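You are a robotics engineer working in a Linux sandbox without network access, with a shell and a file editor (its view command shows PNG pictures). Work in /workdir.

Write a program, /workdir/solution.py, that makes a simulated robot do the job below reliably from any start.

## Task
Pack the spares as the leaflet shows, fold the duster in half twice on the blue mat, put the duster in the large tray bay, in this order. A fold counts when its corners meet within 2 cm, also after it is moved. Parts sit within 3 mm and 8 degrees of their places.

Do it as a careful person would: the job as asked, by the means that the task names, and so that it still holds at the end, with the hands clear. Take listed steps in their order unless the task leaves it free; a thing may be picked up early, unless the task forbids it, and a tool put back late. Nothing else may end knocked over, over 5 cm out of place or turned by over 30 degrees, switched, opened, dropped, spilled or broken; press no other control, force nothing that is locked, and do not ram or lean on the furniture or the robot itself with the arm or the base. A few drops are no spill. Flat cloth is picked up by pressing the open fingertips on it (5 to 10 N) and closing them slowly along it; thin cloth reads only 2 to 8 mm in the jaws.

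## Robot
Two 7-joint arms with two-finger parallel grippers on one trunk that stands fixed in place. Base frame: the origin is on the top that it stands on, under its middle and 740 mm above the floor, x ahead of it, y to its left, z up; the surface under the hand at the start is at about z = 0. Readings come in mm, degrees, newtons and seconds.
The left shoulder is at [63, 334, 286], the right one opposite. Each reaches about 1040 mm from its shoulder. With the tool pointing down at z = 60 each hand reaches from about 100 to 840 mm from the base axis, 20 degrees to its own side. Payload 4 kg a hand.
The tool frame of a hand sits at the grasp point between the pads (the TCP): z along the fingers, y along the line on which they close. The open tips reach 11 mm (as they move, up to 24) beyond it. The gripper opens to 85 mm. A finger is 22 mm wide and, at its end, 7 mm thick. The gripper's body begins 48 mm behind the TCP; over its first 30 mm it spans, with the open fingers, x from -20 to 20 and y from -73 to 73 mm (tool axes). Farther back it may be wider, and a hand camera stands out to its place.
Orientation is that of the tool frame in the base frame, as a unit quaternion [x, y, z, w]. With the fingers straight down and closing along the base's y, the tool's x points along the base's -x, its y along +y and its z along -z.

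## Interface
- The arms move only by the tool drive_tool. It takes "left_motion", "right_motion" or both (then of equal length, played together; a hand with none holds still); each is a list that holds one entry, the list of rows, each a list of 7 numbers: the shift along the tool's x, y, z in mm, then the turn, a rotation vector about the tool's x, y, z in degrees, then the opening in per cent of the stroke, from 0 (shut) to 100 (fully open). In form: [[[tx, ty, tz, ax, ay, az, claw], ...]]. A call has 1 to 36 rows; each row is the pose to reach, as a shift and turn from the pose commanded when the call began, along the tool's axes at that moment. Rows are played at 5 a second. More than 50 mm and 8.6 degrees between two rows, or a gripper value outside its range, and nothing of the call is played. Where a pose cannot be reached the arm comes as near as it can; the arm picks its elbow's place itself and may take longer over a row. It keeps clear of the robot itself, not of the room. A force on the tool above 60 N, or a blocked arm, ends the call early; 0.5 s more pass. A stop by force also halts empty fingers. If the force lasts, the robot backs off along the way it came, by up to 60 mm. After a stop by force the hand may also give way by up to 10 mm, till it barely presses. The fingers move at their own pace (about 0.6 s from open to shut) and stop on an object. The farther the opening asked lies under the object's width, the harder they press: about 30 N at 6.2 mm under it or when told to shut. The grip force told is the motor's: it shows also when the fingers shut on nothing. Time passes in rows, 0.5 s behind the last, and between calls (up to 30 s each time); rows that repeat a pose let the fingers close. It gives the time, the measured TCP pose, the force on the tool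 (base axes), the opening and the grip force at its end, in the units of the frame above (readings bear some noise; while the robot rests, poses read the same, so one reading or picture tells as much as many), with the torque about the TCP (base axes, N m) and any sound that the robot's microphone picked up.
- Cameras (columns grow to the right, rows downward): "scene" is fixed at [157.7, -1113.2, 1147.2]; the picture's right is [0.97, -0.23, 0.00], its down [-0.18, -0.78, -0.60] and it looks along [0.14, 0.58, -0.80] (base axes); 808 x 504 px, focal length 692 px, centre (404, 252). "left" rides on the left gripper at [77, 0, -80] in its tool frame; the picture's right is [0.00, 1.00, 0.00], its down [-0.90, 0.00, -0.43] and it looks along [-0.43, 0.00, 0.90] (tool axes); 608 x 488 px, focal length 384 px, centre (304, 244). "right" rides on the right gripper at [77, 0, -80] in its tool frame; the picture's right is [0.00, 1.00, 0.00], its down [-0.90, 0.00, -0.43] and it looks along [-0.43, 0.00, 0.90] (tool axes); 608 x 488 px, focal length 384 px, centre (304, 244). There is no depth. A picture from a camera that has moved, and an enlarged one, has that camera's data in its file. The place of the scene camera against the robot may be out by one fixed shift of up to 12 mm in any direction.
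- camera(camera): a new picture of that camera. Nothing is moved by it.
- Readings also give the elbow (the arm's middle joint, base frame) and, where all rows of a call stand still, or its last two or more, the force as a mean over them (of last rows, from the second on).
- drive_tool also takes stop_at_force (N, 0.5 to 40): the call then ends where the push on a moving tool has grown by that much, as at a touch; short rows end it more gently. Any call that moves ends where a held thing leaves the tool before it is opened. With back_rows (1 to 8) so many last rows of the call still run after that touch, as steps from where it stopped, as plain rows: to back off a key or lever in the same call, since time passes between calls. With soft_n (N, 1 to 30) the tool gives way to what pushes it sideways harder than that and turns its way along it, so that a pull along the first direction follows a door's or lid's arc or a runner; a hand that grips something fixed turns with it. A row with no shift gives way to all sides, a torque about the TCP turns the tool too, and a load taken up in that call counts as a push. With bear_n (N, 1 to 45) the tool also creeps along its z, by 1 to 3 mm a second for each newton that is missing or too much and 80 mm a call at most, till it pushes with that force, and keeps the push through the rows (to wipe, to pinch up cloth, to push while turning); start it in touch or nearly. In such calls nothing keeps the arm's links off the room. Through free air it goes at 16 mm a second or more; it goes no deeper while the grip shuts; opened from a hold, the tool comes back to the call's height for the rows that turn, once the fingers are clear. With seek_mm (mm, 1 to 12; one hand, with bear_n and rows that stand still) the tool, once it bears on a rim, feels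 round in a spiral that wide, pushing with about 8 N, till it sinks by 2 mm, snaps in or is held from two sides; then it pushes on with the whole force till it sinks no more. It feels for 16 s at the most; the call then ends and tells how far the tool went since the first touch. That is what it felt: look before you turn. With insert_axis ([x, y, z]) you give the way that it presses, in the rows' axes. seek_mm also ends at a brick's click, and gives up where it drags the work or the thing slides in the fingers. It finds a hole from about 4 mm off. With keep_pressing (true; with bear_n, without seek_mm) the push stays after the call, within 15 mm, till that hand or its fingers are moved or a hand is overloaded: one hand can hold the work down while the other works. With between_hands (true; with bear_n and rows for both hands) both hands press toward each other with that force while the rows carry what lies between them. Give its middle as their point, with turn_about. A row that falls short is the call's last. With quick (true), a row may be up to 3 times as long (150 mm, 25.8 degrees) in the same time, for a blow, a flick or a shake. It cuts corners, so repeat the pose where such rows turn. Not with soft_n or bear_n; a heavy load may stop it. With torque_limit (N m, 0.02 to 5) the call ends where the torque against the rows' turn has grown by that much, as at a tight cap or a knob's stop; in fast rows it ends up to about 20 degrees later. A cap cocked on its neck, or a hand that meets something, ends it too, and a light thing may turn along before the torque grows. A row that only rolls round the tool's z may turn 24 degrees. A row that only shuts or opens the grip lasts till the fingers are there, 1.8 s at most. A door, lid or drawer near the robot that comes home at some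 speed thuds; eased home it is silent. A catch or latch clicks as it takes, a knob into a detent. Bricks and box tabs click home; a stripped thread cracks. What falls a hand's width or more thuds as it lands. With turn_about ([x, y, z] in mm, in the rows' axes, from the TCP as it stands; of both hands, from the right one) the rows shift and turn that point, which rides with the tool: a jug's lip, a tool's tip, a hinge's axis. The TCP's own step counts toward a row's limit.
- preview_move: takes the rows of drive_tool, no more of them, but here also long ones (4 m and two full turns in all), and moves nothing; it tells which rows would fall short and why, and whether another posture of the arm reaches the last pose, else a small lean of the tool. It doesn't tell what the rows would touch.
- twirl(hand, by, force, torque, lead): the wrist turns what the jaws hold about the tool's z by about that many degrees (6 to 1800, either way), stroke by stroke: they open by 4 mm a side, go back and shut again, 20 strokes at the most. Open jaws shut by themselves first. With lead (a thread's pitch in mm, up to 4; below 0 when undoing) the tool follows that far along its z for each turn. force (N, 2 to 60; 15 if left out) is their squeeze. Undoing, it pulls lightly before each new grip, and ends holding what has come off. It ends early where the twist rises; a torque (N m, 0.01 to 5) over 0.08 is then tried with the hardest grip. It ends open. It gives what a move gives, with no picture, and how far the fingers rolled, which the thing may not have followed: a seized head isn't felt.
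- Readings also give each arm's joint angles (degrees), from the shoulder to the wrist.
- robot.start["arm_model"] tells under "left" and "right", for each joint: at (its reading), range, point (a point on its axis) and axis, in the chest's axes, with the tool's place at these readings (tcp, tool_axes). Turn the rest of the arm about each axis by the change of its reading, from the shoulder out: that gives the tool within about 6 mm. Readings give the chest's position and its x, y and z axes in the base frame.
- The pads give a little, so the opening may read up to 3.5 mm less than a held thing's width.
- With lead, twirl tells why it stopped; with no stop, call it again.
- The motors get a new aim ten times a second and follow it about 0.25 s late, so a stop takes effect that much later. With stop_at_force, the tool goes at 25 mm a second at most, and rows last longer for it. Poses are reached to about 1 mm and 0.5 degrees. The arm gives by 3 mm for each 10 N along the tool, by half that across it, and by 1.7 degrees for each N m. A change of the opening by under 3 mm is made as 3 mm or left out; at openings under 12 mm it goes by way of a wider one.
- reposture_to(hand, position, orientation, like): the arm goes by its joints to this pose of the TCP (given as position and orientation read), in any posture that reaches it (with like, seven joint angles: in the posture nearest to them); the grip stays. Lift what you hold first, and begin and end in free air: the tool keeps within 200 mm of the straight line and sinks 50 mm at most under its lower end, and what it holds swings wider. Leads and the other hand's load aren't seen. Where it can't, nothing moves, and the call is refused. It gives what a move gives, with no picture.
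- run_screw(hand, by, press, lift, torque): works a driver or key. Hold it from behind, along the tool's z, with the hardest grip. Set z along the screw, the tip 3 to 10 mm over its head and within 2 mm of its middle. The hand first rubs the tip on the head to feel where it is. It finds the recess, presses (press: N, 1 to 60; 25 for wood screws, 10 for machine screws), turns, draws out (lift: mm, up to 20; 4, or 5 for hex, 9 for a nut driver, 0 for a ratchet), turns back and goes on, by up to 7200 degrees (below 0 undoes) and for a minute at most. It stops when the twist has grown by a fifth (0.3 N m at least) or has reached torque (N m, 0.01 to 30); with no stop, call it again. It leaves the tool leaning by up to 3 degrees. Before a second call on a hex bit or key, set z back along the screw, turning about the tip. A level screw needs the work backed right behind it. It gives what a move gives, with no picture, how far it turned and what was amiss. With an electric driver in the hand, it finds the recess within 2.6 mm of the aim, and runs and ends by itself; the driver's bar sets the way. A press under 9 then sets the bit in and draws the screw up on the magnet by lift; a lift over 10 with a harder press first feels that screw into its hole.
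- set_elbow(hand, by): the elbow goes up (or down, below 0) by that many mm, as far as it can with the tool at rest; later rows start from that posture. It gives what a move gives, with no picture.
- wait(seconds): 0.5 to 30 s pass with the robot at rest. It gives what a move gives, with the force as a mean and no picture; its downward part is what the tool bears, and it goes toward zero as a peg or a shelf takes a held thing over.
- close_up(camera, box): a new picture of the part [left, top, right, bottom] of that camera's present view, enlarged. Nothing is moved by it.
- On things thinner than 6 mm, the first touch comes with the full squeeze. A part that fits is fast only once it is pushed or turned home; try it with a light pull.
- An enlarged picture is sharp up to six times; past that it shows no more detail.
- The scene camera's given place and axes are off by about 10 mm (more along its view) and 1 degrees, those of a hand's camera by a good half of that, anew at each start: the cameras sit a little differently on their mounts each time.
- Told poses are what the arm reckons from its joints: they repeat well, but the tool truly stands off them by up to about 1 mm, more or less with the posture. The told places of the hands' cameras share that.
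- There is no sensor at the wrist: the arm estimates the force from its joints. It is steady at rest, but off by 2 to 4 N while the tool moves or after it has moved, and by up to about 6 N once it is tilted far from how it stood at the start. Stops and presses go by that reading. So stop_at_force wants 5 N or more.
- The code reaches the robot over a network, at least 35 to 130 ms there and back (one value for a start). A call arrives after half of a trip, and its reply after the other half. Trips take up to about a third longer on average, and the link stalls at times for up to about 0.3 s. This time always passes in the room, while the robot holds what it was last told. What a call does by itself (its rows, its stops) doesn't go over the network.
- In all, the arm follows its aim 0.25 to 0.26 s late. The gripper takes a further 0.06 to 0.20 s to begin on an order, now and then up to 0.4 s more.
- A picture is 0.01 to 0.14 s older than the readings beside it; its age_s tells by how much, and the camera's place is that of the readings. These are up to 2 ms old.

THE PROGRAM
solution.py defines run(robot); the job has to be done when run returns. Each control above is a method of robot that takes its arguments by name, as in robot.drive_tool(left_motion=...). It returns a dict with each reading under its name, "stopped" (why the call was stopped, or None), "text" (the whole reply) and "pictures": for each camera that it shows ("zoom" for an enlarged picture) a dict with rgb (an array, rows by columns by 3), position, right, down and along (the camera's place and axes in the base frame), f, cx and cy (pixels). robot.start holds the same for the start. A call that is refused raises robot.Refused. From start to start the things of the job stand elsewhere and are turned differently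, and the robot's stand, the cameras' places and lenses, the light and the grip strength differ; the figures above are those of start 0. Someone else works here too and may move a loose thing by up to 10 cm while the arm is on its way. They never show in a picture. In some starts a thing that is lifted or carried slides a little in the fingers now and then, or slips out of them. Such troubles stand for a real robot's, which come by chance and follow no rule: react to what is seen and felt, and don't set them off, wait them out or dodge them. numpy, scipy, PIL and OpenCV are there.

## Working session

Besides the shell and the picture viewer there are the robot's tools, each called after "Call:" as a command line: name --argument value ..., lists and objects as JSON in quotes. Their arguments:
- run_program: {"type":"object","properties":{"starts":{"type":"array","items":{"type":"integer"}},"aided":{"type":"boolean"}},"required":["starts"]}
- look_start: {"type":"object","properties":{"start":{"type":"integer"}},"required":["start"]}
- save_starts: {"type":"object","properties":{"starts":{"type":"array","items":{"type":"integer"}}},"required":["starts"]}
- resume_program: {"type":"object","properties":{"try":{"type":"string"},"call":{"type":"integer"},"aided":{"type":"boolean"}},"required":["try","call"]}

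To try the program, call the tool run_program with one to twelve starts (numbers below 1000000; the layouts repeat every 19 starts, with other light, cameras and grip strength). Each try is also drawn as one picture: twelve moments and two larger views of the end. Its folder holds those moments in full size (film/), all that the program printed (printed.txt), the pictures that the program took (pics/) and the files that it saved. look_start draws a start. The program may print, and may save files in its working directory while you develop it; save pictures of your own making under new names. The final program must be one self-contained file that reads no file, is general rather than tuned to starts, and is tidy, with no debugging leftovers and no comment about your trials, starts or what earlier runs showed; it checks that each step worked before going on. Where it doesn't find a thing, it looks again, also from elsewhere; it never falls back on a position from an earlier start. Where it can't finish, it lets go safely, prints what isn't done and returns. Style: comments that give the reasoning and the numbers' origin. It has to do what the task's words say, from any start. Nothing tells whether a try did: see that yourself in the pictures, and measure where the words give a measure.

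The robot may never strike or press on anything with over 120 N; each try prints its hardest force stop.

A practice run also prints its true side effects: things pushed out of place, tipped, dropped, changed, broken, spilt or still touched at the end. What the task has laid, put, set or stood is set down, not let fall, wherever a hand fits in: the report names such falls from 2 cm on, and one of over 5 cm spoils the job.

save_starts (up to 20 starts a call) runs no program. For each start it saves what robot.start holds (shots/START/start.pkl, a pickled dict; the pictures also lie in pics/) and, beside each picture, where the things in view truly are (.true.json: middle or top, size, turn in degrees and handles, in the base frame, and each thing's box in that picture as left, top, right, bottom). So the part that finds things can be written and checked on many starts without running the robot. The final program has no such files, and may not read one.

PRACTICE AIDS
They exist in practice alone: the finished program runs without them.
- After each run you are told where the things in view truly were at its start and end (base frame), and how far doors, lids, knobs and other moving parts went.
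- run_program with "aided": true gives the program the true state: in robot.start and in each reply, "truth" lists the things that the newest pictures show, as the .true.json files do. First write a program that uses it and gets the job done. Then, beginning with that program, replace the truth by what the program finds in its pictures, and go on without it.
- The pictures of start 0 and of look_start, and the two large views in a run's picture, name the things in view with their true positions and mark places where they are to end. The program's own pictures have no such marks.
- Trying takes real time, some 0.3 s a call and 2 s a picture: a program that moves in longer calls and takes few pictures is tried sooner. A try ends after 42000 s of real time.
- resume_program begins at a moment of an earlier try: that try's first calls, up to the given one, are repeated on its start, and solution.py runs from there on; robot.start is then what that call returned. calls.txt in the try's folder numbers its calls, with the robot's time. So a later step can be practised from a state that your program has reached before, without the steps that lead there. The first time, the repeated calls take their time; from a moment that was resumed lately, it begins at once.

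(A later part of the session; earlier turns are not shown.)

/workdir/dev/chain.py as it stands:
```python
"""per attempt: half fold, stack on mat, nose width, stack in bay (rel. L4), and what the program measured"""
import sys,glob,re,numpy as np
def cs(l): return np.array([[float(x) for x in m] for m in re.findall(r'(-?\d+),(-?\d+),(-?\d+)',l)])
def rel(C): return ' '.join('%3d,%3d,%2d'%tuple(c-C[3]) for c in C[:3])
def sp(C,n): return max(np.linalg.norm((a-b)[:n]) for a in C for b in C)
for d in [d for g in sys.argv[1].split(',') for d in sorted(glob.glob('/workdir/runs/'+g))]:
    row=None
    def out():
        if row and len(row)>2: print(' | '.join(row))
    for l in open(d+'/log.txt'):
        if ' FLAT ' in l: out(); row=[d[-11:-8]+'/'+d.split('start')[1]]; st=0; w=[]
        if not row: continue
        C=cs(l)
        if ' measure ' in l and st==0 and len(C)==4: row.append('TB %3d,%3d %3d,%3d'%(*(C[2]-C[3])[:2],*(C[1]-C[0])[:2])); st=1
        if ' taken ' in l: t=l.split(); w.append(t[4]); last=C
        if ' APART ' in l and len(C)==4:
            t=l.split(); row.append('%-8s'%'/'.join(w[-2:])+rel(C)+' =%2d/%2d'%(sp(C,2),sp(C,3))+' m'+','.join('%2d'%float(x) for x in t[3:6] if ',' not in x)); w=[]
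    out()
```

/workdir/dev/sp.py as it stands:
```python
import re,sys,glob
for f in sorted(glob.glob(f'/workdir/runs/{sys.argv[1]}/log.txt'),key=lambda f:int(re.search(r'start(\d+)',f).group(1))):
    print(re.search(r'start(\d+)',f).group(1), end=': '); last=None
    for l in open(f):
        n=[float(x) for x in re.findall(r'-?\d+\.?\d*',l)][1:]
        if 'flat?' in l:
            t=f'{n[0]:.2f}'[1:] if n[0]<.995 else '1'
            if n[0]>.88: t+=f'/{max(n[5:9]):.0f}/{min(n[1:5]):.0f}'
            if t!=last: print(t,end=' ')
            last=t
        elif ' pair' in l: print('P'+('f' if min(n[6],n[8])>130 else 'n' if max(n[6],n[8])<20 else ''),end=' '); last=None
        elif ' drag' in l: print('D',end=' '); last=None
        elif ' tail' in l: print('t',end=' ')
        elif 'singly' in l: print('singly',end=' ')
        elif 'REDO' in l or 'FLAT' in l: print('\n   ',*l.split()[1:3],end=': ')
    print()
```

```bash
cd /workdir; python3 dev/chain.py '19[0125]_*' 2>&1 | head -100; cat dev/dv.py | head -70; cat dev/ex.py | head -40
```

```text
190/44 | TB   6, 16   4, 11 | 3.2       5, -1, 8  -2,  9, 3   6,  8, 0 =12/13 m10,11 | 6.5      13, -2, 7   3,  7, 5   5,  5, 1 =13/14 m 8,10
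190/45 | TB  -7, -6  -9,  2 | 3.2      -9,  8, 9 -10,  1, 4 -11, -6, 2 =14/15 m 1, 4 | 9.6      10, 12,-3   7,  4, 0   5, -4, 2 =16/17 m16,14
190/47 | TB   1,  1  -1,  1 | 2.7      -7,  6,15 -11,  5,12   1,  3, 1 =12/17 m 2, 5 | 9.4      36, 11, 9   6, -1,18   6,  0, 2 =37/38 m36,37
190/49 | TB  -3,  2 -15,  8 | 8.7     -14, -1, 9 -16,  3, 9 -16, -4, 0 =16/18 m19,23 | 4.4     -12, -1,18 -16,  2,11 -17, -5, 0 =17/21 m 4, 9
190/51 | TB  14, -2   7,-22 | 4        -8,  4, 5 -22,-28, 4   7,  7, 3 =45/45 m33,17 | 8.8      21, 18, 7  -2,-25, 7  20,  9, 9 =48/48 m26,29
190/52 | TB   5,  5   0,  2 | 7.6     -16, -2, 4 -37, -2, 0 -20, -4, 0 =37/37 m37,37 | 4.9     -27, -7, 9 -35, -7, 0 -19,-10, 0 =35/35 m 7, 7
191/58 | TB  10,  8   3,-10 | 6.7      14,  1, 7   8,-10, 2   4,  2, 1 =14/15 m14,16,15 | 10.7/10.7 25,  1,12   9,-11, 6   1,  0, 1 =25/27 m26,27,23
191/59 | TB   2,  1   5,  8 | 2.6     -28,  5,21 -35, 12,15 -30,  5, 9 =37/39 m 7,12,13
191/60 | TB   3,  1   0,  4 | 6.8      20, -2,11  16,  2, 5   3,  0, 2 =20/22 m20,21,13 | 7.5/7.5  19, -5,11  15,  0, 6   3,  0, 2 =19/22 m17,17,-2
191/63 | TB  -2, -4  -8,  0 | 6.7       8, -6,23   8,-15,14  -2, -1,11 =17/25 m10,15,16 | 8/8      22,  4,20  11,-12,15   0,  0,11 =22/30 m18,21, 8
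191/64 | TB   3,  2   5, 13 | 4.3       4, -2, 3   3,-19, 3  -2,  1, 2 =20/20 m 5, 7,10 | 4.9      16, -4,11   0,-12, 8   0,  1, 5 =17/19 m16,17,10
191/65 | TB   5,  2  -6,  4 | 3.6      36, 15,19  22,-24, 4   3,  4, 3 =41/44 m42,41,30 | 8.7/5.9  47,  8,24  28,-22, 3   1,  2, 2 =47/53 m58,64,33
191/67 | TB  14, -1  12,-12 | 3.2      15,  5,12   1, -6, 0  10, -1, 1 =17/21 m15,17,10 | 4.8      32, 10,11  13,  0, 0  20,  3, 0 =33/35 m32,31,18
192/68 | TB  13,  3   1,  2 | 6         6, 17,13  -9, 16,-2   3, 10, 0 =18/22 m14,14,22 | 9.2      20, 19,14   0, 17,-1   2,  9, 1 =27/30 m18,21,16
192/68 | TB  11,  4   0,  4 | 6.8       4, 10,15 -13,  6, 0   6,  8, 1 =19/23 m15,18,35 | 9.6      18, 12,15   0, 10, 0  10,  9, 0 =21/26 m17,19,15
192/69 | TB   2,  9  -3, 22 | 3.6     -12,-15,14   6, -4, 5   2,  9, 4 =27/29 m30,25,20
192/72 | TB   4,  1  -4, 15 | 2.9       9,-17,22  -3,  1, 4   2, -2, 2 =21/29 m22,26,13
192/74 | TB   9,  2   0,  7 | 6         5, -3,10  28,  9, 4  -1, -1, 1 =30/30 m 7,13,20 | 7.6       9,-12, 9  27, 11, 5   1, -4, 1 =30/30 m14,17,14
192/76 | TB  -8,  0  -5, 10 | 6.5       4, -5, 5 -20,  3,12  -9,  2, 2 =25/26 m15,18,16 | 12.1     34,  3, 1  14, 11,11  10,  7, 0 =34/34 m22,27, 4
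192/76 | TB -12,-13 -17,  9 | 9.5/6.8  -5, -2, 8  -5,  0, 8 -12,-14, 0 =18/18 m 3,10,21 | 10       17, 12, 2  10,  2, 8  -2, -8, 0 =27/27 m24,21,10
192/77 | TB  -3, 15 -15, 21 | 3.6      15,-16, 7  22,  1, 3  -5, 16, 0 =37/38 m47,49,19
195/82 | TB   3, -1   2,  3 | 4.1      28,-18,43   4,-19,18   4,  1,11 =33/54 m24,27, 3 | 6.5      29,-18,42   3,-15,20   4,  1,12 =34/54 m26,28,-2
195/83 | TB  -7, 12 -12, -3 | 3.2      12, -5, 7  10, -9, 2  -3,  4, 3 =18/18 m17,19,18 | 7.2      27,  3, 5  13, -6, 2  -1,  4, 2 =28/28 m27,25,24
import sys,os,pickle,re; sys.path.insert(0,'/workdir/dev')
import numpy as np, importlib, main
importlib.reload(main)
np.set_printoptions(precision=1,suppress=True,linewidth=170)
def fmt(w):
    if isinstance(w,(float,np.floating)): return f'{w:.2f}'.rstrip('0').rstrip('.')
    return str(w)
LOG=[]; BENCH=[]
SNAP=[None]
def log(*w,show=False,snap=0,once=0):
    if snap and SNAP[0]: w=(*w,SNAP[0](w[0],snap))
    s=' '.join(map(fmt,w))
    if once and LOG and LOG[-1]==s: return
    LOG.append(s)
    with open('log.txt','a') as f: f.write(f'[{CALLS[0]}] '+s+'\n')
    if (show and not QUIET) or VERBOSE: print(s)
    if BENCH and BENCH[0].tray is not None:
        b=BENCH[0]; pickle.dump(dict(mount=b.mount,white=b.white,tray=(b.tray.centre,b.tray.yaw),mat=b.mat and (b.mat.centre,b.mat.yaw)),open('bench.pkl','wb'))
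VERBOSE=False; QUIET=False; CALLS=[0]
main.log=log
_init=main.Bench.__init__
class Counted:
    def __init__(s,r): s._r=r
    def __getattr__(s,k):
        a=getattr(s._r,k)
        if not callable(a) or k=='Refused': return a
        def f(*x,**y):
            CALLS[0]+=1; r=a(*x,**y)
            if 'left_joint angles' in r:
                with open('joints.txt','a') as fj: fj.write(f"{CALLS[0]} "+' | '.join(' '.join(f'{x:.0f}' for x in (*r[h+'_position'],))+' : '+' '.join(f'{x:.0f}' for x in r[h+'_joint angles']) for h in main.HANDS)+'\n')
            if k=='drive_tool':
                st=r['stopped']; note=[]
                if st and 'as was asked' not in st: note.append(st[:150])
                for h in main.HANDS:
                    F=np.array(r[h+'_contact_force'])
                    if np.linalg.norm(F)>12: note.append(f'{h} F {F}')
                    if r[h+'_elbow'][2]<260: note.append(f"{h} elbow {r[h+'_elbow']}")
                note+=[f'{q}: {str(r[q])[:100]}' for q in r if not q.startswith(('stops so far','left_','right_','chest','time_s','text','truth','pictures','stopped','left joints allow','right joints allow'))]
                if note: log('  !!',*note)
            return r
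        return f
def init(s,robot): _init(s,Counted(robot)); BENCH[:]=[s]
main.Bench.__init__=init
def start_no(): return int(re.search(r'start(\d+)',os.getcwd()).group(1))
def restore(robot,run,call=0):
    """Bench with the calibration of an earlier try, for resume_program"""
    b=main.Bench(robot); d=pickle.load(open(f'/workdir/runs/{run}/bench.pkl','rb')); CALLS[0]=call
    b.mount,b.white,b.tray=d['mount'],d['white'],main.Frame(*d['tray']); b.mat=d['mat'] and main.Frame(*d['mat'])
    return b
_play=main.Arms.play
def play(s,rows,**o):
    ok=_play(s,rows,**o)
    if not ok and not s.now['stopped']: log('  !! short',*[(h[0],(s.measured(h).place-r[-1].place).round().tolist()) for h,r in rows.items()])
    return ok
main.Arms.play=play
_can=main.Arms.can
def can(s,rows):
    pm=s.robot._r.preview_move; got=[]
    class R:
        def preview_move(_,**k): CALLS[0]+=1; got.append(pm(**k)); return got[0]
    r0=s.robot; s.robot=R()
    try: ok=_can(s,rows)
    finally: s.robot=r0
    if not ok: t=got[0]['text']; log('  ?? cannot',t[t.index('fall short'):][:160].replace('\n',' '))
    return ok
main.Arms.can=can
"""dev: experiment helpers"""
import sys,os,re; sys.path.insert(0,'/workdir/dev')
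import dv, cl, main, numpy as np, cv2
from main import *
from PIL import Image
def variant(vs,first):
    return vs[(int(re.search(r'runs/(\d+)_',os.getcwd()).group(1))-first)%len(vs)]
SHOTS=[]
def keep(im,text='',size=(320,240)):
    im=cv2.resize(np.clip(im,0,255).astype(np.uint8),size,interpolation=cv2.INTER_AREA)
    cv2.putText(im,text,(2,12),0,.45,(255,255,255),1,cv2.LINE_AA); SHOTS.append(im)
    Image.fromarray(np.hstack(SHOTS)).save('shots.png')
def zoom(b,hand,target,half,text=''):
    pic=b.robot.camera(camera=hand)['pictures'][hand] if not hasattr(b,'_v') else None
    v=View(pic,b.mount[hand]); x,y=v.project(target); s=half*v.f/np.linalg.norm(target-v.place)
    box=[int(max(x-s*4/3,0)),int(max(y-s,0)),int(min(x+s*4/3,607)),int(min(y+s,487))]
    r=b.robot.close_up(camera=hand,box=box); keep(r['pictures']['zoom']['rgb'],text); return r
def truth(b,r=None):
    r=r or b.robot.camera(camera='scene')
    t=next((t for t in r.get('truth',[]) if t['name']=='duster'),None)
    if not t or 'own_corners' not in t: return None
    C=np.array(t['own_corners']); return np.c_[b.mat.local(C),C[:,2]]
def show(C): return 'none' if C is None else ' '.join(','.join(str(int(round(x))) for x in c) for c in C)+f' |{cl.spread_of(C):.0f}'
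def setup(robot,run,call):
    b=dv.restore(robot,run,call); a=b.arms
    for h in HANDS: a.aim[h]=a.measured(h,135).but(gap=a.width(h) if a.width(h)>12 else 0)
    return b,Folder(b),a,b.mat
def hem_at(o,p,inward):
    f=Frame(p,bearing(inward)); x,y=f.local(o.points).T
    m=(abs(y)<11)&(abs(x)<45); return f(np.median(x[m]),0,CLOTH_TOP)
def shove2(b,hem,inward,yaw,G,roll,force,out=8,hand='right',step=4):
    a=b.arms; w=G+out; yaw=135+wrap(yaw-135)
    g=Pose.of_tips(hem+(G-w/2)*inward,yaw,roll*inward,w)
    way=heading(yaw)*np.sign(heading(yaw)@(SHOULDER[hand]-hem))
    for _ in range(3): g=Pose.of_tips(hem+(G-w/2)*inward,yaw,Pose(g.place,yaw,roll*inward).eased(hand,way).lean,w)
    a.go(**{hand:g.shifted(60*UP)}); a.go(15.,**{hand:g.shifted(12*UP)}); a.touch(hand,21)
    gaps=[w,w,w,*np.arange(w-step,12.5,-step),0,0,0]
    a.play({hand:[a.aim[hand].shifted(inward*(w-max(x,8))/2).but(gap=x) for x in gaps]},bear_n=force)
    return g,w
def unshove(b,g,w,inward,hand='right'):
```

```bash
cd /workdir; grep -ln "def feel" dev/src_ctx*/g_fold.py dev/*.py; grep -n -A22 "def feel" dev/src_ctx15/g_fold.py | head -60; grep -h "felt\|feel" runs/17[5-9]_*/log.txt runs/18*_*/log.txt | head -50
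```

```text
dev/src_ctx15/g_fold.py
373:    def feel(self, hand, quad, k, depths):
374-        """Count the layers that reach to within each of `depths` of a corner, by the height at which the shut
375-        fingers come to rest there, against that on a bare place nearby. A camera sees only the top one."""
376-        arms, way = self.arms, outward(quad, k)
377-        out = unit(quad[k] - quad[k ^ 1]), unit(quad[k] - quad[3 - k])
378-        beside = [quad[k] + 22 * a - along * b for along in (20, 60, 120) for a, b in (out, out[::-1])]
379-        places = [max(beside, key=self.level), *(quad[k] - (depth - 7) * way for depth in depths)]
380-        for yaw in sorted((y for y in bearing(way) + (-90, 90, 270, 450) if -25 < y < 295), key=lambda y: abs(y - 135)):
381-            presses = [[self.pressing(hand, place, yaw, 0, z) for z in (32, 9, 3, -1, -1)] for place in places]
382-            if all(map(self.level, places)) and arms.can({hand: [presses[0][0].shifted(50 * UP), presses[0][1], presses[-1][1]]}):
383-                break
384-        else:
385-            log("  no feel")
386-            return np.zeros(len(depths))
387-        arms.go(**{hand: presses[0][0].shifted(50 * UP)})
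388-        heights, above = [], presses[0][0]
389-        for press in presses:
390-            arms.go(25.0, **{hand: [above, *press]})
391-            heights.append(arms.measured(hand).place[2] - press[-1].place[2])
392-            above = press[0]
393-        arms.lift(110, hand)
394-        log("  felt", *(f"{d}:{h - heights[0]:.1f}" for d, h in zip(depths, heights[1:])), heights[0], snap=1)
395-        return (np.array(heights[1:]) - heights[0]) / LAYER
[136]   felt 40:2.3 16:2.4 10:2.3 0.8 179,49,4 179,46,5 -96,47,17 -98,51,4 |277
[144]   felt 40:2.4 16:2.2 10:2.1 0.8 179,49,4 179,46,5 -97,46,14 -98,51,4 |277
[186]   felt 45:3.6 22:2.6 16:2.4 10:2.2 0.7 -111,21,14 -112,21,4 -97,46,5 -98,51,4 |34
[128]   no feel
[135]   felt 40:2.3 13:1.6 1.1 176,51,4 185,61,7 -88,47,5 -99,48,4 |285
[132]   felt 40:2.2 13:1.3 1.3 183,49,7 175,59,8 -97,60,18 -94,36,13 |280
[139]   felt 40:0.1 13:-0.8 3 183,49,7 175,59,8 -97,60,18 -94,36,13 |280
[169]   no feel
[209]   felt 45:2.2 20:-0.2 13:0.7 2.52 280,-143,15 278,-129,11 269,-119,18 260,-141,13 |27
[162]   felt 40:2.6 13:1.8 1.1 172,45,6 178,45,8 -95,43,4 -103,59,7 |281
[170]   felt 40:-9.6 13:-10.4 12.8 172,45,6 178,45,8 -95,43,4 -103,59,7 |281
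[206]   felt 45:3.2 20:2.5 13:2.1 1.4 -95,33,7 -100,34,5 -96,43,4 -103,59,5 |27
[245]   felt 45:2.4 20:-0.5 13:-0.3 2.46 279,-130,9 278,-131,7 278,-120,6 265,-110,10 |25
[109]   no feel
[116]   felt 40:2.5 13:1.8 0.9 192,75,4 177,45,5 -99,47,4 -82,47,4 |293
[345]   felt 40:2.3 13:2.1 1 168,50,4 172,49,5 -98,50,21 -103,52,10 |275
[347]   no feel
[377]   no feel
[409]   no feel
[122]   felt 40:2.7 13:2.0 1 180,97,7 181,58,17 -82,27,4 -87,61,5 |271
[129]   felt 40:2.0 13:1.5 0.8 180,97,7 181,58,17 -84,27,4 -87,61,6 |273
[165]   felt 45:3.8 20:2.8 13:2.4 0.7 -99,73,19 -98,46,4 -84,26,4 -87,61,4 |52
[204]   felt 45:2.9 20:1.1 13:1.6 2.32 285,-122,14 267,-134,16 282,-142,5 285,-107,5 |35
[139]   felt 40:2.5 13:1.6 1.7 184,63,5 183,45,7 -89,45,4 -93,53,4 |277
[146]   felt 40:2.0 13:1.6 1.7 184,63,5 183,45,7 -89,45,4 -93,53,4 |277
[182]   felt 45:3.7 20:3.2 13:2.6 1.5 -86,62,17 -90,50,16 -91,44,5 -93,53,4 |22
[214]   no feel
[135]   felt 40:2.8 13:0.4 0.1 193,81,4 162,48,15 -101,45,4 -77,48,4 |297
[142]   felt 40:2.1 13:1.4 0.7 193,81,4 162,48,15 -101,45,4 -77,48,4 |297
[230]   felt 40:1.8 13:0.1 0.1 186,68,4 169,37,11 -104,42,4 -86,49,6 |291
[237]   felt 40:2.0 13:1.1 0.8 186,68,4 168,36,11 -104,42,4 -86,49,6 |291
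[121]   felt 40:2.3 13:1.4 1.1 180,61,4 182,50,13 -88,29,4 -87,62,6 |271
[128]   felt 40:1.9 13:1.2 1.1 180,61,4 182,50,13 -89,30,4 -87,62,6 |272
[177]   felt 45:4.1 20:1.8 13:1.2 1.1 -74,52,12 -108,49,4 -94,30,4 -89,62,4 |34
[217]   felt 45:2.9 20:1.3 13:0.6 1.31 338,-113,11 289,-120,5 295,-139,5 301,-108,5 |51
[282]   felt 40:2.5 13:1.3 0.9 186,61,4 176,52,8 -97,45,4 -87,51,5 |283
[289]   felt 40:2.0 13:1.5 1.2 186,61,4 176,52,8 -98,45,4 -87,51,4 |284
[295]   felt 40:2.1 13:-0.3 1 167,49,4 182,66,4 -81,64,6 -107,57,4 |289
[302]   felt 40:2.7 13:1.5 0.8 167,49,4 182,66,4 -81,64,6 -107,57,4 |289
```

```bash
cd /workdir; cat dev/f1.py; python3 dev/f1.py '19[0125]_*' | cut -c1-220; python3 dev/sp.py '19[0125]_*' | cut -c1-230
```

```text
"""open state (with pinch places) and the half fold that came of it"""
import sys; sys.path.insert(0,'/workdir/dev')
from replay import *
ims=[]
def cs(l): return np.array([[float(x) for x in m] for m in re.findall(r'(-?\d+),(-?\d+),(-?\d+)',l)])
for d in [d for g in sys.argv[1].split(',') for d in sorted(glob.glob('/workdir/runs/'+g))]:
    R=Run(os.path.basename(d)); mat=R.b.mat; st=None
    J={int(x.split()[0]):x.split() for x in open(d+'/joints.txt')} if os.path.exists(d+'/joints.txt') else {}
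    for l in open(d+'/log.txt'):
        if l[0]!='[': continue
        n=int(l[1:l.index(']')])
        if ' FLAT ' in l: st=n; C0=cs(l); pin=None
        if st and 'pinched' in l and n in J: j=J[n]; pin=[mat.local(np.array(j[k:k+3],float)) for k in (1,13)]; w=re.findall(r', ([\d.]+)\)',l)
        if st and ' measure ' in l and pin:
            C=cs(l)
            v=R.view(st); o=Outline(v,5); F=Frame(o.middle,mat.yaw-90); im=np.ascontiguousarray(v.plan(v.rgb,F,5,155,1.33).astype(np.uint8))
            for c in C0:
                p=v.hit(v.project(mat(*c)),5); y,x=(F.local(p)+155)/1.33; cv2.circle(im,(int(x),int(y)),2,(0,255,0) if c[2]<5.5 else (255,255,255),-1)
            for p in pin: y,x=(F.local(mat(*p))+155)/1.33; cv2.circle(im,(int(x),int(y)),3,(0,0,255),-1)
            v=R.view(n); o=Outline(v,5); F=Frame(o.middle,mat.yaw-90); im2=np.ascontiguousarray(v.plan(v.rgb,F,8,155,1.33)[50:185].astype(np.uint8))
            for c,col in zip(C,((0,255,0),(0,255,255),(0,255,255),(0,255,0))):
                p=v.hit(v.project(mat(*c)),8); a,b=(F.local(p)+155)/1.33; cv2.circle(im2,(int(b),int(a-50)),3,col,1)
            cv2.putText(im,f'{d[-11:-8]}/{d[-2:]}:{n}',(60,60),0,.45,(255,255,255)); ims.append(np.vstack([im,im2]))
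            ml,mr=(C0[2]+C0[3])/2,(C0[0]+C0[1])/2
            off=[p[1]-np.interp(p[0],[ml[0],mr[0]],[ml[1],mr[1]]) for p in pin]
            print(os.path.basename(d),n,'off %4.1f %4.1f'%tuple(off),w,'rot %4.1f'%bearing(mr-ml),'sides %d %d'%(np.linalg.norm(C0[2]-C0[3]),np.linalg.norm(C0[0]-C0[1])),'T-B left',(C[2]-C[3])[:2],'right',(C[1]-C[0])[:2],'z',C0[:,2])
            st=None
sheet(ims[:18],6)
190_start44 320 off -0.1 -4.4 ['2.0', '2.0'] rot  1.4 sides 269 258 T-B left [ 6. 16.] right [ 4. 11.] z [15.  2.  1.  4.]
190_start45 489 off -1.8  3.3 ['7.5', '7.5'] rot -1.5 sides 261 269 T-B left [-7. -6.] right [-9.  2.] z [ 4. 10.  7.  4.]
190_start46 490 off  0.3  2.2 ['4.9', '3.8'] rot -0.3 sides 273 274 T-B left [-10.  -6.] right [-9.  7.] z [5. 1. 1. 4.]
190_start47 308 off -3.8 -1.3 ['2.0', '2.0'] rot  2.9 sides 265 269 T-B left [1. 1.] right [-1.  1.] z [7. 1. 4. 4.]
190_start49 462 off -1.0 -9.4 ['4.4', '2.1'] rot  2.3 sides 268 256 T-B left [-3.  2.] right [-15.   8.] z [11.  4.  4.  4.]
190_start50 377 off -4.2  1.2 ['3.1', '4.4'] rot -2.5 sides 268 276 T-B left [13.  5.] right [ 7. -8.] z [ 4. 10.  9.  4.]
190_start51 523 off  1.5 15.6 ['2.0', '4.8'] rot  9.9 sides 267 272 T-B left [14. -2.] right [  7. -22.] z [ 4.  4. 17.  4.]
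190_start52 312 off -0.9 -2.8 ['1.9', '1.9'] rot  2.9 sides 272 275 T-B left [5. 5.] right [0. 2.] z [4. 3. 4. 4.]
190_start53 292 off  3.9  2.6 ['5.2', '4.8'] rot  1.3 sides 271 265 T-B left [14. -6.] right [12. -7.] z [4. 8. 4. 4.]
190_start55 340 off -4.7  4.3 ['2.8', '3.2'] rot -1.3 sides 257 261 T-B left [21. 32.] right [ 28. -15.] z [11.  4.  2. 22.]
191_start58 412 off -1.1 -1.4 ['2.0', '7.2'] rot -0.4 sides 270 270 T-B left [10.  8.] right [  3. -10.] z [4. 3. 1. 4.]
191_start59 314 off -3.0 -11.9 ['5.6', '8.9'] rot -3.8 sides 270 264 T-B left [-17.  -2.] right [-19.  29.] z [ 6. 11.  6. 17.]
191_start59 572 off -3.2 -8.1 ['4.0', '2.0'] rot -0.3 sides 270 261 T-B left [2. 1.] right [5. 8.] z [23.  9. 15. 19.]
191_start60 405 off -0.6 -1.0 ['4.4', '4.4'] rot  0.5 sides 273 276 T-B left [3. 1.] right [0. 4.] z [8. 2. 1. 4.]
191_start62 339 off -2.4  2.0 ['2.0', '2.0'] rot -1.8 sides 273 269 T-B left [25.  5.] right [  8. -23.] z [ 4.  4.  6. 16.]
191_start62 413 off  4.3  7.1 ['7.5', '7.2'] rot -0.3 sides 272 270 T-B left [17. -3.] right [ 18. -24.] z [22.  8.  9. 11.]
191_start63 325 off  1.5  4.8 ['2.1', '2.1'] rot -0.1 sides 268 261 T-B left [-2. -4.] right [-8.  0.] z [ 7. 15. 15. 16.]
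191_start63 656 off  7.5  1.0 ['2.1', '2.1'] rot -3.9 sides 270 259 T-B left [-11. -27.] right [-28.   9.] z [14. 19.  3.  4.]
191_start64 446 off -0.4 -3.0 ['4.9', '0.0'] rot -3.0 sides 264 274 T-B left [ 10. 230.] right [ 15. 272.] z [ 4. 12. 17.  7.]
191_start64 517 off -2.9 -3.5 ['2.0', '2.0'] rot  0.2 sides 273 257 T-B left [3. 2.] right [ 5. 13.] z [ 8.  4. 14. 11.]
191_start65 472 off -12.6 -3.3 ['4.8', '3.9'] rot -2.1 sides 253 258 T-B left [15. 16.] right [ 12. -12.] z [ 4. 18.  4.  4.]
191_start65 598 off -2.4 -0.6 ['4.8', '2.0'] rot  3.0 sides 253 272 T-B left [5. 2.] right [-6.  4.] z [14. 12.  8.  4.]
191_start67 298 off -6.7  4.7 ['2.0', '2.0'] rot -2.3 sides 256 272 T-B left [14. -1.] right [ 12. -12.] z [16.  4.  4.  4.]
191_start67 591 off  0.7  7.2 ['6.8', '8.0'] rot  0.2 sides 268 268 T-B left [-35.  34.] right [  3. -16.] z [ 4. 15. 16. 16.]
192_start68 110 off  1.3 -2.7 ['2.0', '2.8'] rot  0.1 sides 248 265 T-B left [13.  3.] right [1. 2.] z [15. 14. 26.  7.]
192_start68 295 off  3.3  0.9 ['2.0', '3.2'] rot  3.6 sides 265 273 T-B left [11.  4.] right [0. 4.] z [12.  5. 21.  4.]
192_start69 135 off  3.2  0.5 ['7.5', '2.7'] rot  2.7 sides 273 266 T-B left [2. 9.] right [-3. 22.] z [16. 11. 15.  4.]
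192_start69 306 off -0.6 -0.7 ['13.2', '12.9'] rot 12.5 sides 247 265 T-B left [-36. 241.] right [-37. 237.] z [17.  1.  4.  9.]
192_start70 110 off  1.5  1.9 ['2.4', '2.4'] rot -2.0 sides 267 269 T-B left [ 2. -1.] right [ 5. 10.] z [17. 22.  9.  8.]
192_start70 341 off -4.5 -2.1 ['2.4', '7.7'] rot -1.4 sides 249 263 T-B left [-13. -17.] right [-1. 15.] z [ 9. 21. 16. 23.]
192_start71 200 off -1.0 -0.9 ['4.8', '2.0'] rot -0.8 sides 273 250 T-B left [ 3. 15.] right [-14.  32.] z [23. 21. 16.  4.]
192_start72 134 off  1.5 -4.2 ['2.6', '3.8'] rot  0.0 sides 268 270 T-B left [4. 1.] right [-4. 15.] z [4. 1. 1. 4.]
192_start72 333 off -1.0 -1.5 ['14.7', '14.7'] rot -1.2 sides 274 259 T-B left [  1. 240.] right [ 11. 246.] z [ 4.  2.  4. 18.]
192_start74 90 off  0.7  4.2 ['12.8', '13.2'] rot -1.8 sides 256 269 T-B left [  5. 240.] right [  2. 270.] z [4. 9. 4. 4.]
192_start74 132 off -2.1  1.0 ['1.9', '2.9'] rot  0.3 sides 271 268 T-B left [9. 2.] right [0. 7.] z [4. 4. 1. 4.]
192_start75 333 off  0.7 -0.7 ['12.8', '12.8'] rot  1.2 sides 269 272 T-B left [ -4. 234.] right [  3. 248.] z [4. 1. 2. 4.]
192_start75 367 off -0.6 -0.9 ['16.1', '16.3'] rot  0.4 sides 266 270 T-B left [ -5. 237.] right [  4. 233.] z [4. 1. 5. 4.]
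192_start76 261 off -1.3 -1.6 ['2.0', '2.0'] rot -0.2 sides 272 268 T-B left [-8.  0.] right [-5. 10.] z [4. 4. 4. 4.]
192_start76 638 off -1.9 -0.9 ['2.7', '2.0'] rot  0.0 sides 263 273 T-B left [-12. -13.] right [-17.   9.] z [ 4.  1. 13.  4.]
192_start77 186 off  1.9  9.9 ['2.5', '7.6'] rot -0.2 sides 266 266 T-B left [-3. 15.] right [-15.  21.] z [ 5. 14.  4. 22.]
192_start78 190 off  0.7  4.1 ['7.6', '2.4'] rot  1.3 sides 276 258 T-B left [ 4. -1.] right [-7. -7.] z [23. 15.  4.  4.]
192_start78 368 off -0.4 -2.8 ['2.8', '2.0'] rot  0.3 sides 271 268 T-B left [-1. -2.] right [-7.  3.] z [ 4. 14. 14.  4.]
195_start70 93 off -4.5 -3.9 ['2.0', '0.0'] rot  0.0 sides 262 260 T-B left [  6. 237.] right [ 13. 225.] z [21.  4.  4.  5.]
195_start82 121 off -2.0 -0.5 ['2.0', '2.0'] rot  2.5 sides 271 274 T-B left [ 3. -1.] right [2. 3.] z [ 6.  1. 12. 14.]
195_start83 268 off -1.8  2.2 ['2.0', '2.0'] rot  1.9 sides 271 265 T-B left [-7. 12.] right [-12.  -3.] z [2. 9. 1. 4.]
44: .22 D t .39 P .96/6/255 Pf .96/6/260 .98/6/260 
    FLAT 455: 
45: .22 D t singly t .42 P .82 P .98/10/261 .99/6/265 
    FLAT 690: 
46: .22 D t .47 P .86 P .98/11/262 .99/6/260 
    FLAT 701: 
    REDO 744: 
47: .23 D t .46 P .71 P 1/6/267 
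    FLAT 440: 
48: .23 D t .44 P .72 P 1/10/268 .65 P .62 D t singly t .42 D .42 D t .68 P .97/35/262 .97/34/264 .56 P 
49: .22 D t .16 D t .41 P .92/7/255 .95/5/259 
    FLAT 655: 
50: .22 D t .24 D t .36 Pf .92/7/229 Pf .87 Pf .93/7/248 .92/8/246 Pn .97/3/255 .99/1/259 
    FLAT 613: 
51: .22 D t .17 D t .40 D t .38 P .40 D t .48 P .94/16/248 .94/14/249 1/9/259 1/11/258 
    FLAT 862: 
52: .22 D t .49 P 1/9/267 1/5/268 
    FLAT 457: 
53: .22 D t .54 P .99/5/264 
    FLAT 411: 
54: .23 D t .45 P .52 P singly t .30 D t .47 D .47 D t .44 P .99/13/260 1/12/262 1/24/268 .99/34/270 Pf .99/26/266 .98/31/263 .99/37/269 1/27/270 .98/35/260 Pf 
55: .23 D t .46 P .83 P .99/8/264 
    FLAT 512: 
    REDO 553: 
56: 
57: 
58: .23 D t .44 P .94/8/236 Pf 1/6/267 
    FLAT 582: 
    REDO 782: .26 D .28 D .27 D t .30 Pf .61 Pn .80 P .94/21/256 .95/24/256 1/27/269 1/33/268 1/39/271 Pf 1/24/264 .99/24/267 1/37/271 .97/25/254 .83 P 1/31/271 Pf 1/31/270 1/24/265 1/22/267 .99/40/271 .99/45/266 P singly t .63 P 
59: .22 D t .42 P .71 P 1/11/259 1/5/260 
    FLAT 466: 
    REDO 508: .52 D t .37 P .82 P singly t .35 P .73 D .73 Pf .77 P .93/21/256 .94/14/256 .98/13/259 .96/40/264 .94/28/252 Pn .97/11/262 .97/8/262 
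    FLAT 1099: 
    REDO 1296: 
60: .22 D t .44 P .95/13/238 .95/11/237 .96/10/241 .96/8/240 Pf .97/4/250 Pf .99/9/257 1/4/256 1/4/265 
    FLAT 623: 
61: 
62: .22 D t .41 P .77 P .98/12/252 .99/7/251 Pn 1/7/264 
    FLAT 546: 
    REDO 593: .52 D t .61 P .98/7/260 1/8/263 
    FLAT 727: 
    REDO 776: 
63: .23 D t .44 P .90/11/230 .91/11/231 .97/10/257 .98/5/256 Pn 1/4/264 
    FLAT 498: 
    REDO 693: .26 D .25 D t .19 D t .45 P .87 Pf .94/9/256 .95/8/256 Pn .94/11/251 .95/9/250 .97/7/248 Pf .98/12/254 .98/7/256 Pf .97/7/255 P .92/8/247 .94/7/256 
    FLAT 1247: 
    REDO 1294: 
64: .22 D t .43 P .84 P .98/10/262 .99/16/260 .95/15/247 .95/13/248 Pf 1/10/263 1/6/264 
    FLAT 696: 
    REDO 725: .96/8/240 Pf 1/7/254 .99/6/251 P .98/9/262 .99/9/263 
    FLAT 858: 
65: .22 D t .50 P .53 P singly t .56 D t .49 P .96/14/262 .96/10/262 .97/6/261 
    FLAT 778: 
    REDO 824: .49 D .48 Pf .49 P .61 P .67 P .96/11/261 .97/8/261 
    FLAT 1087: 
    REDO 1299: 
66: .22 D t .23 D t .66 P .83 Pn .93/11/239 1/21/268 1/19/272 1/16/271 Pf 1/16/272 1/16/273 1/15/273 1/17/271 1/18/272 Pf 1/18/267 1/18/268 1/19/266 1/20/266 Pf 1/20/268 1/20/269 1/19/272 1/18/271 1/19/272 Pf 1/17/270 1/19/270 1/2
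67: .22 D t .52 P .97/10/265 .98/5/264 
    FLAT 401: 
    REDO 562: .25 D .17 D t .20 D t .45 P .55 P .62 P .94/13/249 .95/9/245 .96/11/244 Pn .98/3/259 .98/3/258 
    FLAT 1079: 
    REDO 1122: 
68: .22 D t .38 P .35 P .83 Pn .84 D t .47 P .70 P 
    REDO 422: 
68: .23 D t .47 P 1/19/267 1/8/269 
    FLAT 194: 
    REDO 359: .26 D .21 D t .46 P .98/32/254 .99/9/254 .99/3/254 1/3/263 
    FLAT 589: 
    REDO 760: 
69: .22 D t .43 P .92/7/237 .92/10/233 Pn .96/7/254 .07 D .28 P .55 Pf .64 Pf 
    REDO 446: 
69: .22 D t .43 P .95/7/258 .98/11/258 .98/6/258 Pf 1/3/266 
    FLAT 265: 
    REDO 379: .25 D t .51 P .91/27/227 .94/16/257 .95/19/256 .97/12/263 .97/13/263 Pf .97/9/250 .98/7/259 
    FLAT 660: 
    REDO 687: 
70: .22 D t .51 P .99/7/263 
    FLAT 178: 
    REDO 207: 
70: .22 D t .49 P .99/10/265 1/4/262 
    FLAT 210: 
    REDO 262: .51 D .51 Pn .51 P .57 D t .45 D t .47 Pf .43 P .97/21/266 .96/14/265 .97/9/264 .97/10/263 .97/10/264 
    FLAT 750: 
    REDO 804: 
71: .23 D t .41 Pf singly .34 P .44 D .43 P .42 P .97/16/254 .98/7/258 
    FLAT 418: 
    REDO 468: .51 D t .45 P .43 D t .44 P .57 P .64 P .97/26/264 .96/20/256 .92/16/241 .94/21/252 .94/20/252 P .99/21/267 1/18/266 1/20/265 Pf 
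    REDO 1104: 
72: .22 D t .44 P .87 Pf .88 P singly t .43 P .96/12/260 Pn .95/18/257 Pf 
    REDO 450: 
72: .22 D t .41 P .86 Pf .99/9/260 1/11/266 1/7/268 
    FLAT 261: 
    REDO 378: .26 D t .34 P .56 P .99/17/256 1/16/254 .17 D .98/12/260 Pf 1/16/264 1/9/263 1/9/264 
    FLAT 726: 
    REDO 760: 
73: .22 D t .18 D .20 Pf .39 D t .66 P .98/8/260 .97/17/253 .97/19/252 .98/21/251 Pf .33 P .49 D t 
    REDO 530: .42 D t .44 P .30 D t .32 D t .29 D t .27 D t .35 D .40 Pf 
    REDO 949: 
74: .23 D t .51 P .98/7/265 
    FLAT 171: 
    REDO 194: .95/9/251 .96/6/254 Pf 1/6/266 
    FLAT 255: 
74: .23 D t .41 Pf .45 P singly t .64 P 1/27/269 .99/31/267 .97/36/256 .88 Pf 1/28/269 Pf .99/29/262 1/27/262 1/34/270 .91/31/229 .94/32/244 Pf 
    REDO 666: 
75: .22 D t .42 P .75 P 1/14/266 1/21/268 1/34/272 Pf 1/19/262 1/23/265 1/35/269 .91/44/240 .82 P .98/18/266 .97/28/264 .99/37/266 .98/38/264 .98/39/263 Pf .99/25/269 1/24/270 1/35/270 .99/26/263 1/30/268 Pf .99/25/260 .99/24/260 
    FLAT 744: 
    REDO 778: .92/6/241 Pf .99/6/262 
    FLAT 820: 
    REDO 853: 
76: .23 D t singly t .33 P .39 P .99/15/259 .99/18/262 .97/37/264 .99/24/263 Pf 1/19/262 .98/18/263 .97/14/264 .97/17/265 .97/16/264 Pn 1/17/267 1/11/268 1/8/268 
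    FLAT 558: 
    REDO 731: .25 D .22 D t .55 P .85 Pf .98/18/257 .98/17/256 .98/16/255 .99/12/259 Pf .95/22/236 .95/20/235 .95/22/236 .96/29/240 .97/27/240 Pn .99/19/264 .99/19/268 1/21/270 1/11/272 1/12/272 Pf 1/14/268 1/14/266 1/8/264 
    FLAT 1446: 
    REDO 1645: 
77: .22 D t .23 D t .27 D t .28 D t .24 D t .25 D t .46 P .98/7/260 
    FLAT 400: 
    REDO 518: .26 D t .21 D t .27 D t .52 P singly t .34 Pf .68 Pf .72 Pf .82 Pn 
    REDO 977: 
78: .22 D t .27 D t .41 Pf .59 Pf .57 P .97/15/268 1/8/268 
    FLAT 384: 
    REDO 426: .45 D t .48 Pf .73 Pf .69 P .99/13/258 1/14/260 1/12/267 1/12/268 Pf 1/14/260 1/13/260 1/6/260 
    FLAT 819: 
    REDO 870: 
79: .22 D t .42 P .95/7/241 Pf .98/17/255 .98/18/258 .99/15/265 .96/14/256 .96/16/258 Pn .99/14/259 1/16/263 .98/30/261 1/32/268 Pf 1/23/263 Pf 1/27/270 1/24/271 1/25/271 .95/24/238 1/42/270 P .99/28/266 .99/25/265 .99/22/268 .99/
    REDO 725: .20 D .20 D t .38 D .34 D t .56 P .88 .90/22/247 .90/23/244 .96/25/260 .98/28/264 Pf .97/17/260 .99/23/265 .99/25/264 1/22/264 1/22/265 Pn .96/13/258 .97/10/257 .98/10/249 .98/6/249 Pf 
    REDO 1336: 
80: .22 D t singly t singly t .41 Pf .42 P singly .30 D t .49 P .92/6/243 Pf .86 P 
    REDO 524: 
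81: .23 D t .45 P .85 Pn .96/6/253 Pf .99/7/254 P .88 Pf .95/5/248 .96/5/254 Pn 
    REDO 422: 
82: .23 D t .45 P .72 P 1/10/264 1/4/266 
    FLAT 255: 
83: .23 D t .43 P .96/19/254 .97/11/260 .97/12/260 .99/20/264 1/15/269 Pf .98/18/261 .99/23/270 .99/25/269 .99/30/264 .98/32/260 P .98/17/263 .60 Pf .99/15/264 1/15/272 1/10/274 
    FLAT 554: 
84: .21 D t .40 D .44 P .45 P .65 P .97/17/256 .97/10/265 .97/12/263 .96/18/253 .94/46/236 P .33 Pf 
    REDO 444: 
```

```bash
cd /workdir; grep -v "cannot\|!!" runs/195_start74/log.txt | sed -n 18,75p | cut -c1-150; cat dev/flats.py; cat dev/replay.py | head -40
```

```text
[78]  truth -18,10,4 162,178,4 -30,32,4 -169,145,10 |332 0.46
[78]  flat? 0.45 [391.8 262.5  32.9 205.1] [21.9 37.1  5.9  2.4] 32.35
[84]  truth -17,53,6 159,177,4 -30,32,4 -169,145,7 |330 0.42
[90]  truth -25,-13,4 159,177,4 -30,32,4 -169,145,6 |330 0.47
[91]  pair 2.84 0.81 0.69 0 30 [-12.1   6. ] [134.3 145.9] 176 176 0
[99]   pinched ('l', 28, 2.4) ('r', 29, 6.5)
[100]   singly left 2.4
[108]  truth -159,181,16 34,59,4 153,116,4 54,96,4 |319 0.34
[108]  tail [134.  120.5] 142.9 0
[113]   pinched ('r', 29, 1.9)
[116]   held 2.4 1.9
[122]  truth -159,179,16 66,66,8 200,126,3 -25,-26,4 |363 0.63
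[124]  truth -159,179,16 66,66,8 200,126,3 -25,-26,4 |363 0.63
[124]  flat? 0.64 [2796.4  290.9  320.3 2383.8] [2414.    25.1   12.8   45.6] 97.02
[125]  pair 3.05 0.81 0.84 30 0 [17.8  3.3] [182.1 119.8] 164 172 0
[132]   pinched ('l', 29, 6.5) ('r', 29, 2.4)
[135]   held 1.6 2.4
[141]  truth -105,203,16 165,190,16 160,-70,5 -76,-39,4 |380 0.96
[141]  flat? 1 [273.4 276.2 269.2 273.5] [ 0.6  4.4 27.3 12.6] 19.5
[147]   smoothed -130,173,18 138,173,18 133,-84,4 -96,-52,6 |368
[149]  truth -130,173,18 138,173,18 133,-84,4 -96,-52,6 |368 0.95
[149]  flat? 0.99 [273.8 273.3 273.8 266.6] [ 5.3  7.1 31.4 11.8] 21.56
[155]   rolled 31.42 -155,152,17 114,148,18 108,-98,4 -122,-70,4 |363
[160]   rolled 11.8 -154,153,17 115,144,18 110,-98,4 -122,-70,4 |365
[162]  truth -154,153,17 115,144,18 110,-98,4 -122,-70,4 |365 0.93
[162]  flat? 0.97 [274.6 277.9 272.  255.9] [ 4.5  6.6 36.2 12.3] 24.05
[168]   untucked 36.17 -154,153,17 115,144,18 110,-98,4 -78,-29,11 |365
[178]   untucked 12.31 -154,153,17 115,144,18 123,-111,4 -79,-32,14 |383
[181]  truth -154,153,17 115,144,18 123,-111,4 -79,-32,14 |383 0.85
[181]  flat? 0.88 [319.3 283.5 195.3 275.3] [ 0.8 50.   4.8 16.5] 29.2
[182]  pair 3.15 0.8 0.75 0 0 [-117.   151.2] [ 82.  143.7] 135 131 0
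[189]   pinched ('l', 28, 4.0) ('r', 28, 2.4)
[192]   held 1.6 2.4
[197]  truth -109,191,17 144,204,26 183,-64,4 -50,-58,4 |388 0.96
[197]  flat? 1 [275.3 277.7 268.7 271. ] [10.2  6.  27.9  3.8] 19.54
[198]  pair 2.4 0.79 0.6 0 0 [-75.3 191.2] [120.1 198.8] 138 142 0
[206]   pinched ('l', 29, 1.9) ('r', 28, 2.4)
[209]   held 1.9 2.4
[214]  truth -101,190,16 147,199,28 191,-63,4 -47,-51,4 |386 0.95
[216]  truth -101,190,16 147,199,28 191,-63,4 -47,-51,4 |386 0.95
[216]  flat? 0.99 [270.2 282.3 275.5 262.1] [ 9.9  7.9 29.2  4.8] 20.75
[222]   smoothed -102,190,15 147,199,28 191,-63,4 -48,-48,4 |387
[224]  truth -102,190,15 147,199,28 191,-63,4 -48,-48,4 |387 0.95
[224]  flat? 1 [272.  281.6 273.9 262.1] [10.   7.4 26.6  4.7] 18.72
[229]   rolled 10.02 -103,191,14 162,208,13 191,-63,4 -48,-48,4 |388
[236]   rolled 26.59 -128,162,13 141,180,18 166,-84,4 -64,-58,8 |384
[238]  truth -128,162,13 141,180,18 166,-84,4 -64,-58,8 |384 0.97
[238]  flat? 1.01 [277.6 274.2 271.6 270.2] [ 5.5  3.4 34.2  4.2] 23.33
[245]   untucked 34.16 -128,162,13 141,180,18 166,-84,4 -30,-21,4 |384
[247]  truth -128,162,13 141,180,18 166,-84,4 -30,-21,4 |384 0.87
[247]  flat? 0.91 [307.2 248.6 229.1 294.3] [ 5.2 30.9 24.8 27.2] 22.04
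[253]   rolled 30.89 -128,163,13 141,180,18 166,-84,4 -30,-21,4 |384
[260]   rolled 24.82 -135,152,13 136,172,18 148,-96,4 -46,-37,11 |376
[270]   rolled 27.24 -135,152,13 136,172,18 149,-96,4 -46,-37,11 |377
[273]  truth -135,152,13 136,172,18 149,-96,4 -46,-37,11 |377 0.9
[273]  flat? 0.94 [286.8 254.9 243.8 276.3] [ 7.  10.3 31.9  6.6] 24.53
[274]  pair 3.08 0.83 0.84 0 30 [-109.8  150.8] [ 84.4 166.5] 140 138 0
[281]   pinched ('l', 28, 1.9) ('r', 28, 2.4)
"""every look during spreading: flats.py run from to"""
import sys; sys.path.insert(0,'/workdir/dev')
from replay import *
ims=[]
for spec in sys.argv[1:]:
    name,a,b=spec.split(':'); R=Run(name); mat=R.b.mat; what=''; last=0
    for l in open(R.dir+'/log.txt'):
        if l[0]!='[': continue
        n=int(l[1:l.index(']')]); w=l.split()[1]
        if ' truth ' in l: C=np.array([[float(x) for x in m] for m in re.findall(r'(-?\d+),(-?\d+),(-?\d+)',l)])
        if w in('rolled','untucked','smoothed','pair','drag','tail','singly'): what+=w[:2]+' '
        if 'flat?' in l and n!=last:
            last=n
            if int(a)<=n<=int(b):
                v=R.view(n); F=Frame(mat(20,70),mat.yaw-90); im=np.ascontiguousarray(v.plan(v.rgb,F,5,190,2.1).astype(np.uint8))
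                for c in C:
                    p=v.hit(v.project(mat(*c)),5); y,x=(F.local(p)+190)/2.1; cv2.circle(im,(int(x),int(y)),2,(0,255,0) if c[2]<5.5 else (255,255,255),-1)
                cv2.putText(im,f'{name[-2:]}:{n} {what}',(2,176),0,.38,(255,255,255)); ims.append(im)
            what=''
sheet(ims[:48],8)
import sys,glob,json,os,re,pickle; sys.path.insert(0,'/workdir/dev')
import numpy as np, cv2, main
from main import *
from PIL import Image
np.set_printoptions(precision=1,suppress=True,linewidth=170)
def pic(f):
    d=json.load(open(f[:-4]+'.json')); d=d.get('camera',d) if isinstance(d.get('camera'),dict) else d
    d['rgb']=np.array(Image.open(f).convert('RGB')); return d
class Run:
    def __init__(s,name):
        s.dir='/workdir/runs/'+name; s.files=sorted(glob.glob(s.dir+'/pics/*.png'),key=lambda f:int(os.path.basename(f).split('_')[0]))
        s.files=[f for f in s.files if '/000_' not in f]
        b=s.b=Bench.__new__(Bench); b.mount={h:np.zeros(6) for h in HANDS}; b.white={h:np.ones(3) for h in HANDS}
        if os.path.exists(s.dir+'/bench.pkl'):
            d=pickle.load(open(s.dir+'/bench.pkl','rb')); b.mount,b.white=d['mount'],d['white']; b.tray=Frame(*d['tray']); b.mat=d.get('mat') and Frame(*d['mat'])
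        else:
            it=iter(s.files); b.look=lambda hand,pose=None: View(pic(next(it)),b.mount[hand],b.white[hand]); b.park=lambda h:None
            b.get_bearings()
        s.nums=[int(l.split()[0]) for l in open(s.dir+'/calls.txt') if 'camera' in l or 'close_up' in l][-len(s.files):]
    def view(s,n):
        f=[f for k,f in zip(s.nums,s.files) if k<=n and f[-8:] in ("left.png","ight.png")][-1]; h='left' if 'left' in f[-9:] else 'right'
        return View(pic(f),s.b.mount[h],s.b.white[h])
def sheet(ims,cols,out='/workdir/tmp/m.png',size=None):
    ims=[np.clip(i,0,255).astype(np.uint8) for i in ims]; ims=[np.dstack([i]*3) if i.ndim==2 else i for i in ims]
    size=size or ims[0].shape[1::-1]; ims=[cv2.resize(i,size,interpolation=cv2.INTER_AREA) for i in ims]
    while len(ims)%cols: ims.append(0*ims[0])
    Image.fromarray(np.vstack([np.hstack(ims[i:i+cols]) for i in range(0,len(ims),cols)])).save(out)
```

```bash
cd /workdir; python3 dev/flats.py 195_start74:140:260 192_start75:60:200 191_start66:330:400 192_start79:100:260 191_start58:560:640
```

```text
(no output)
```

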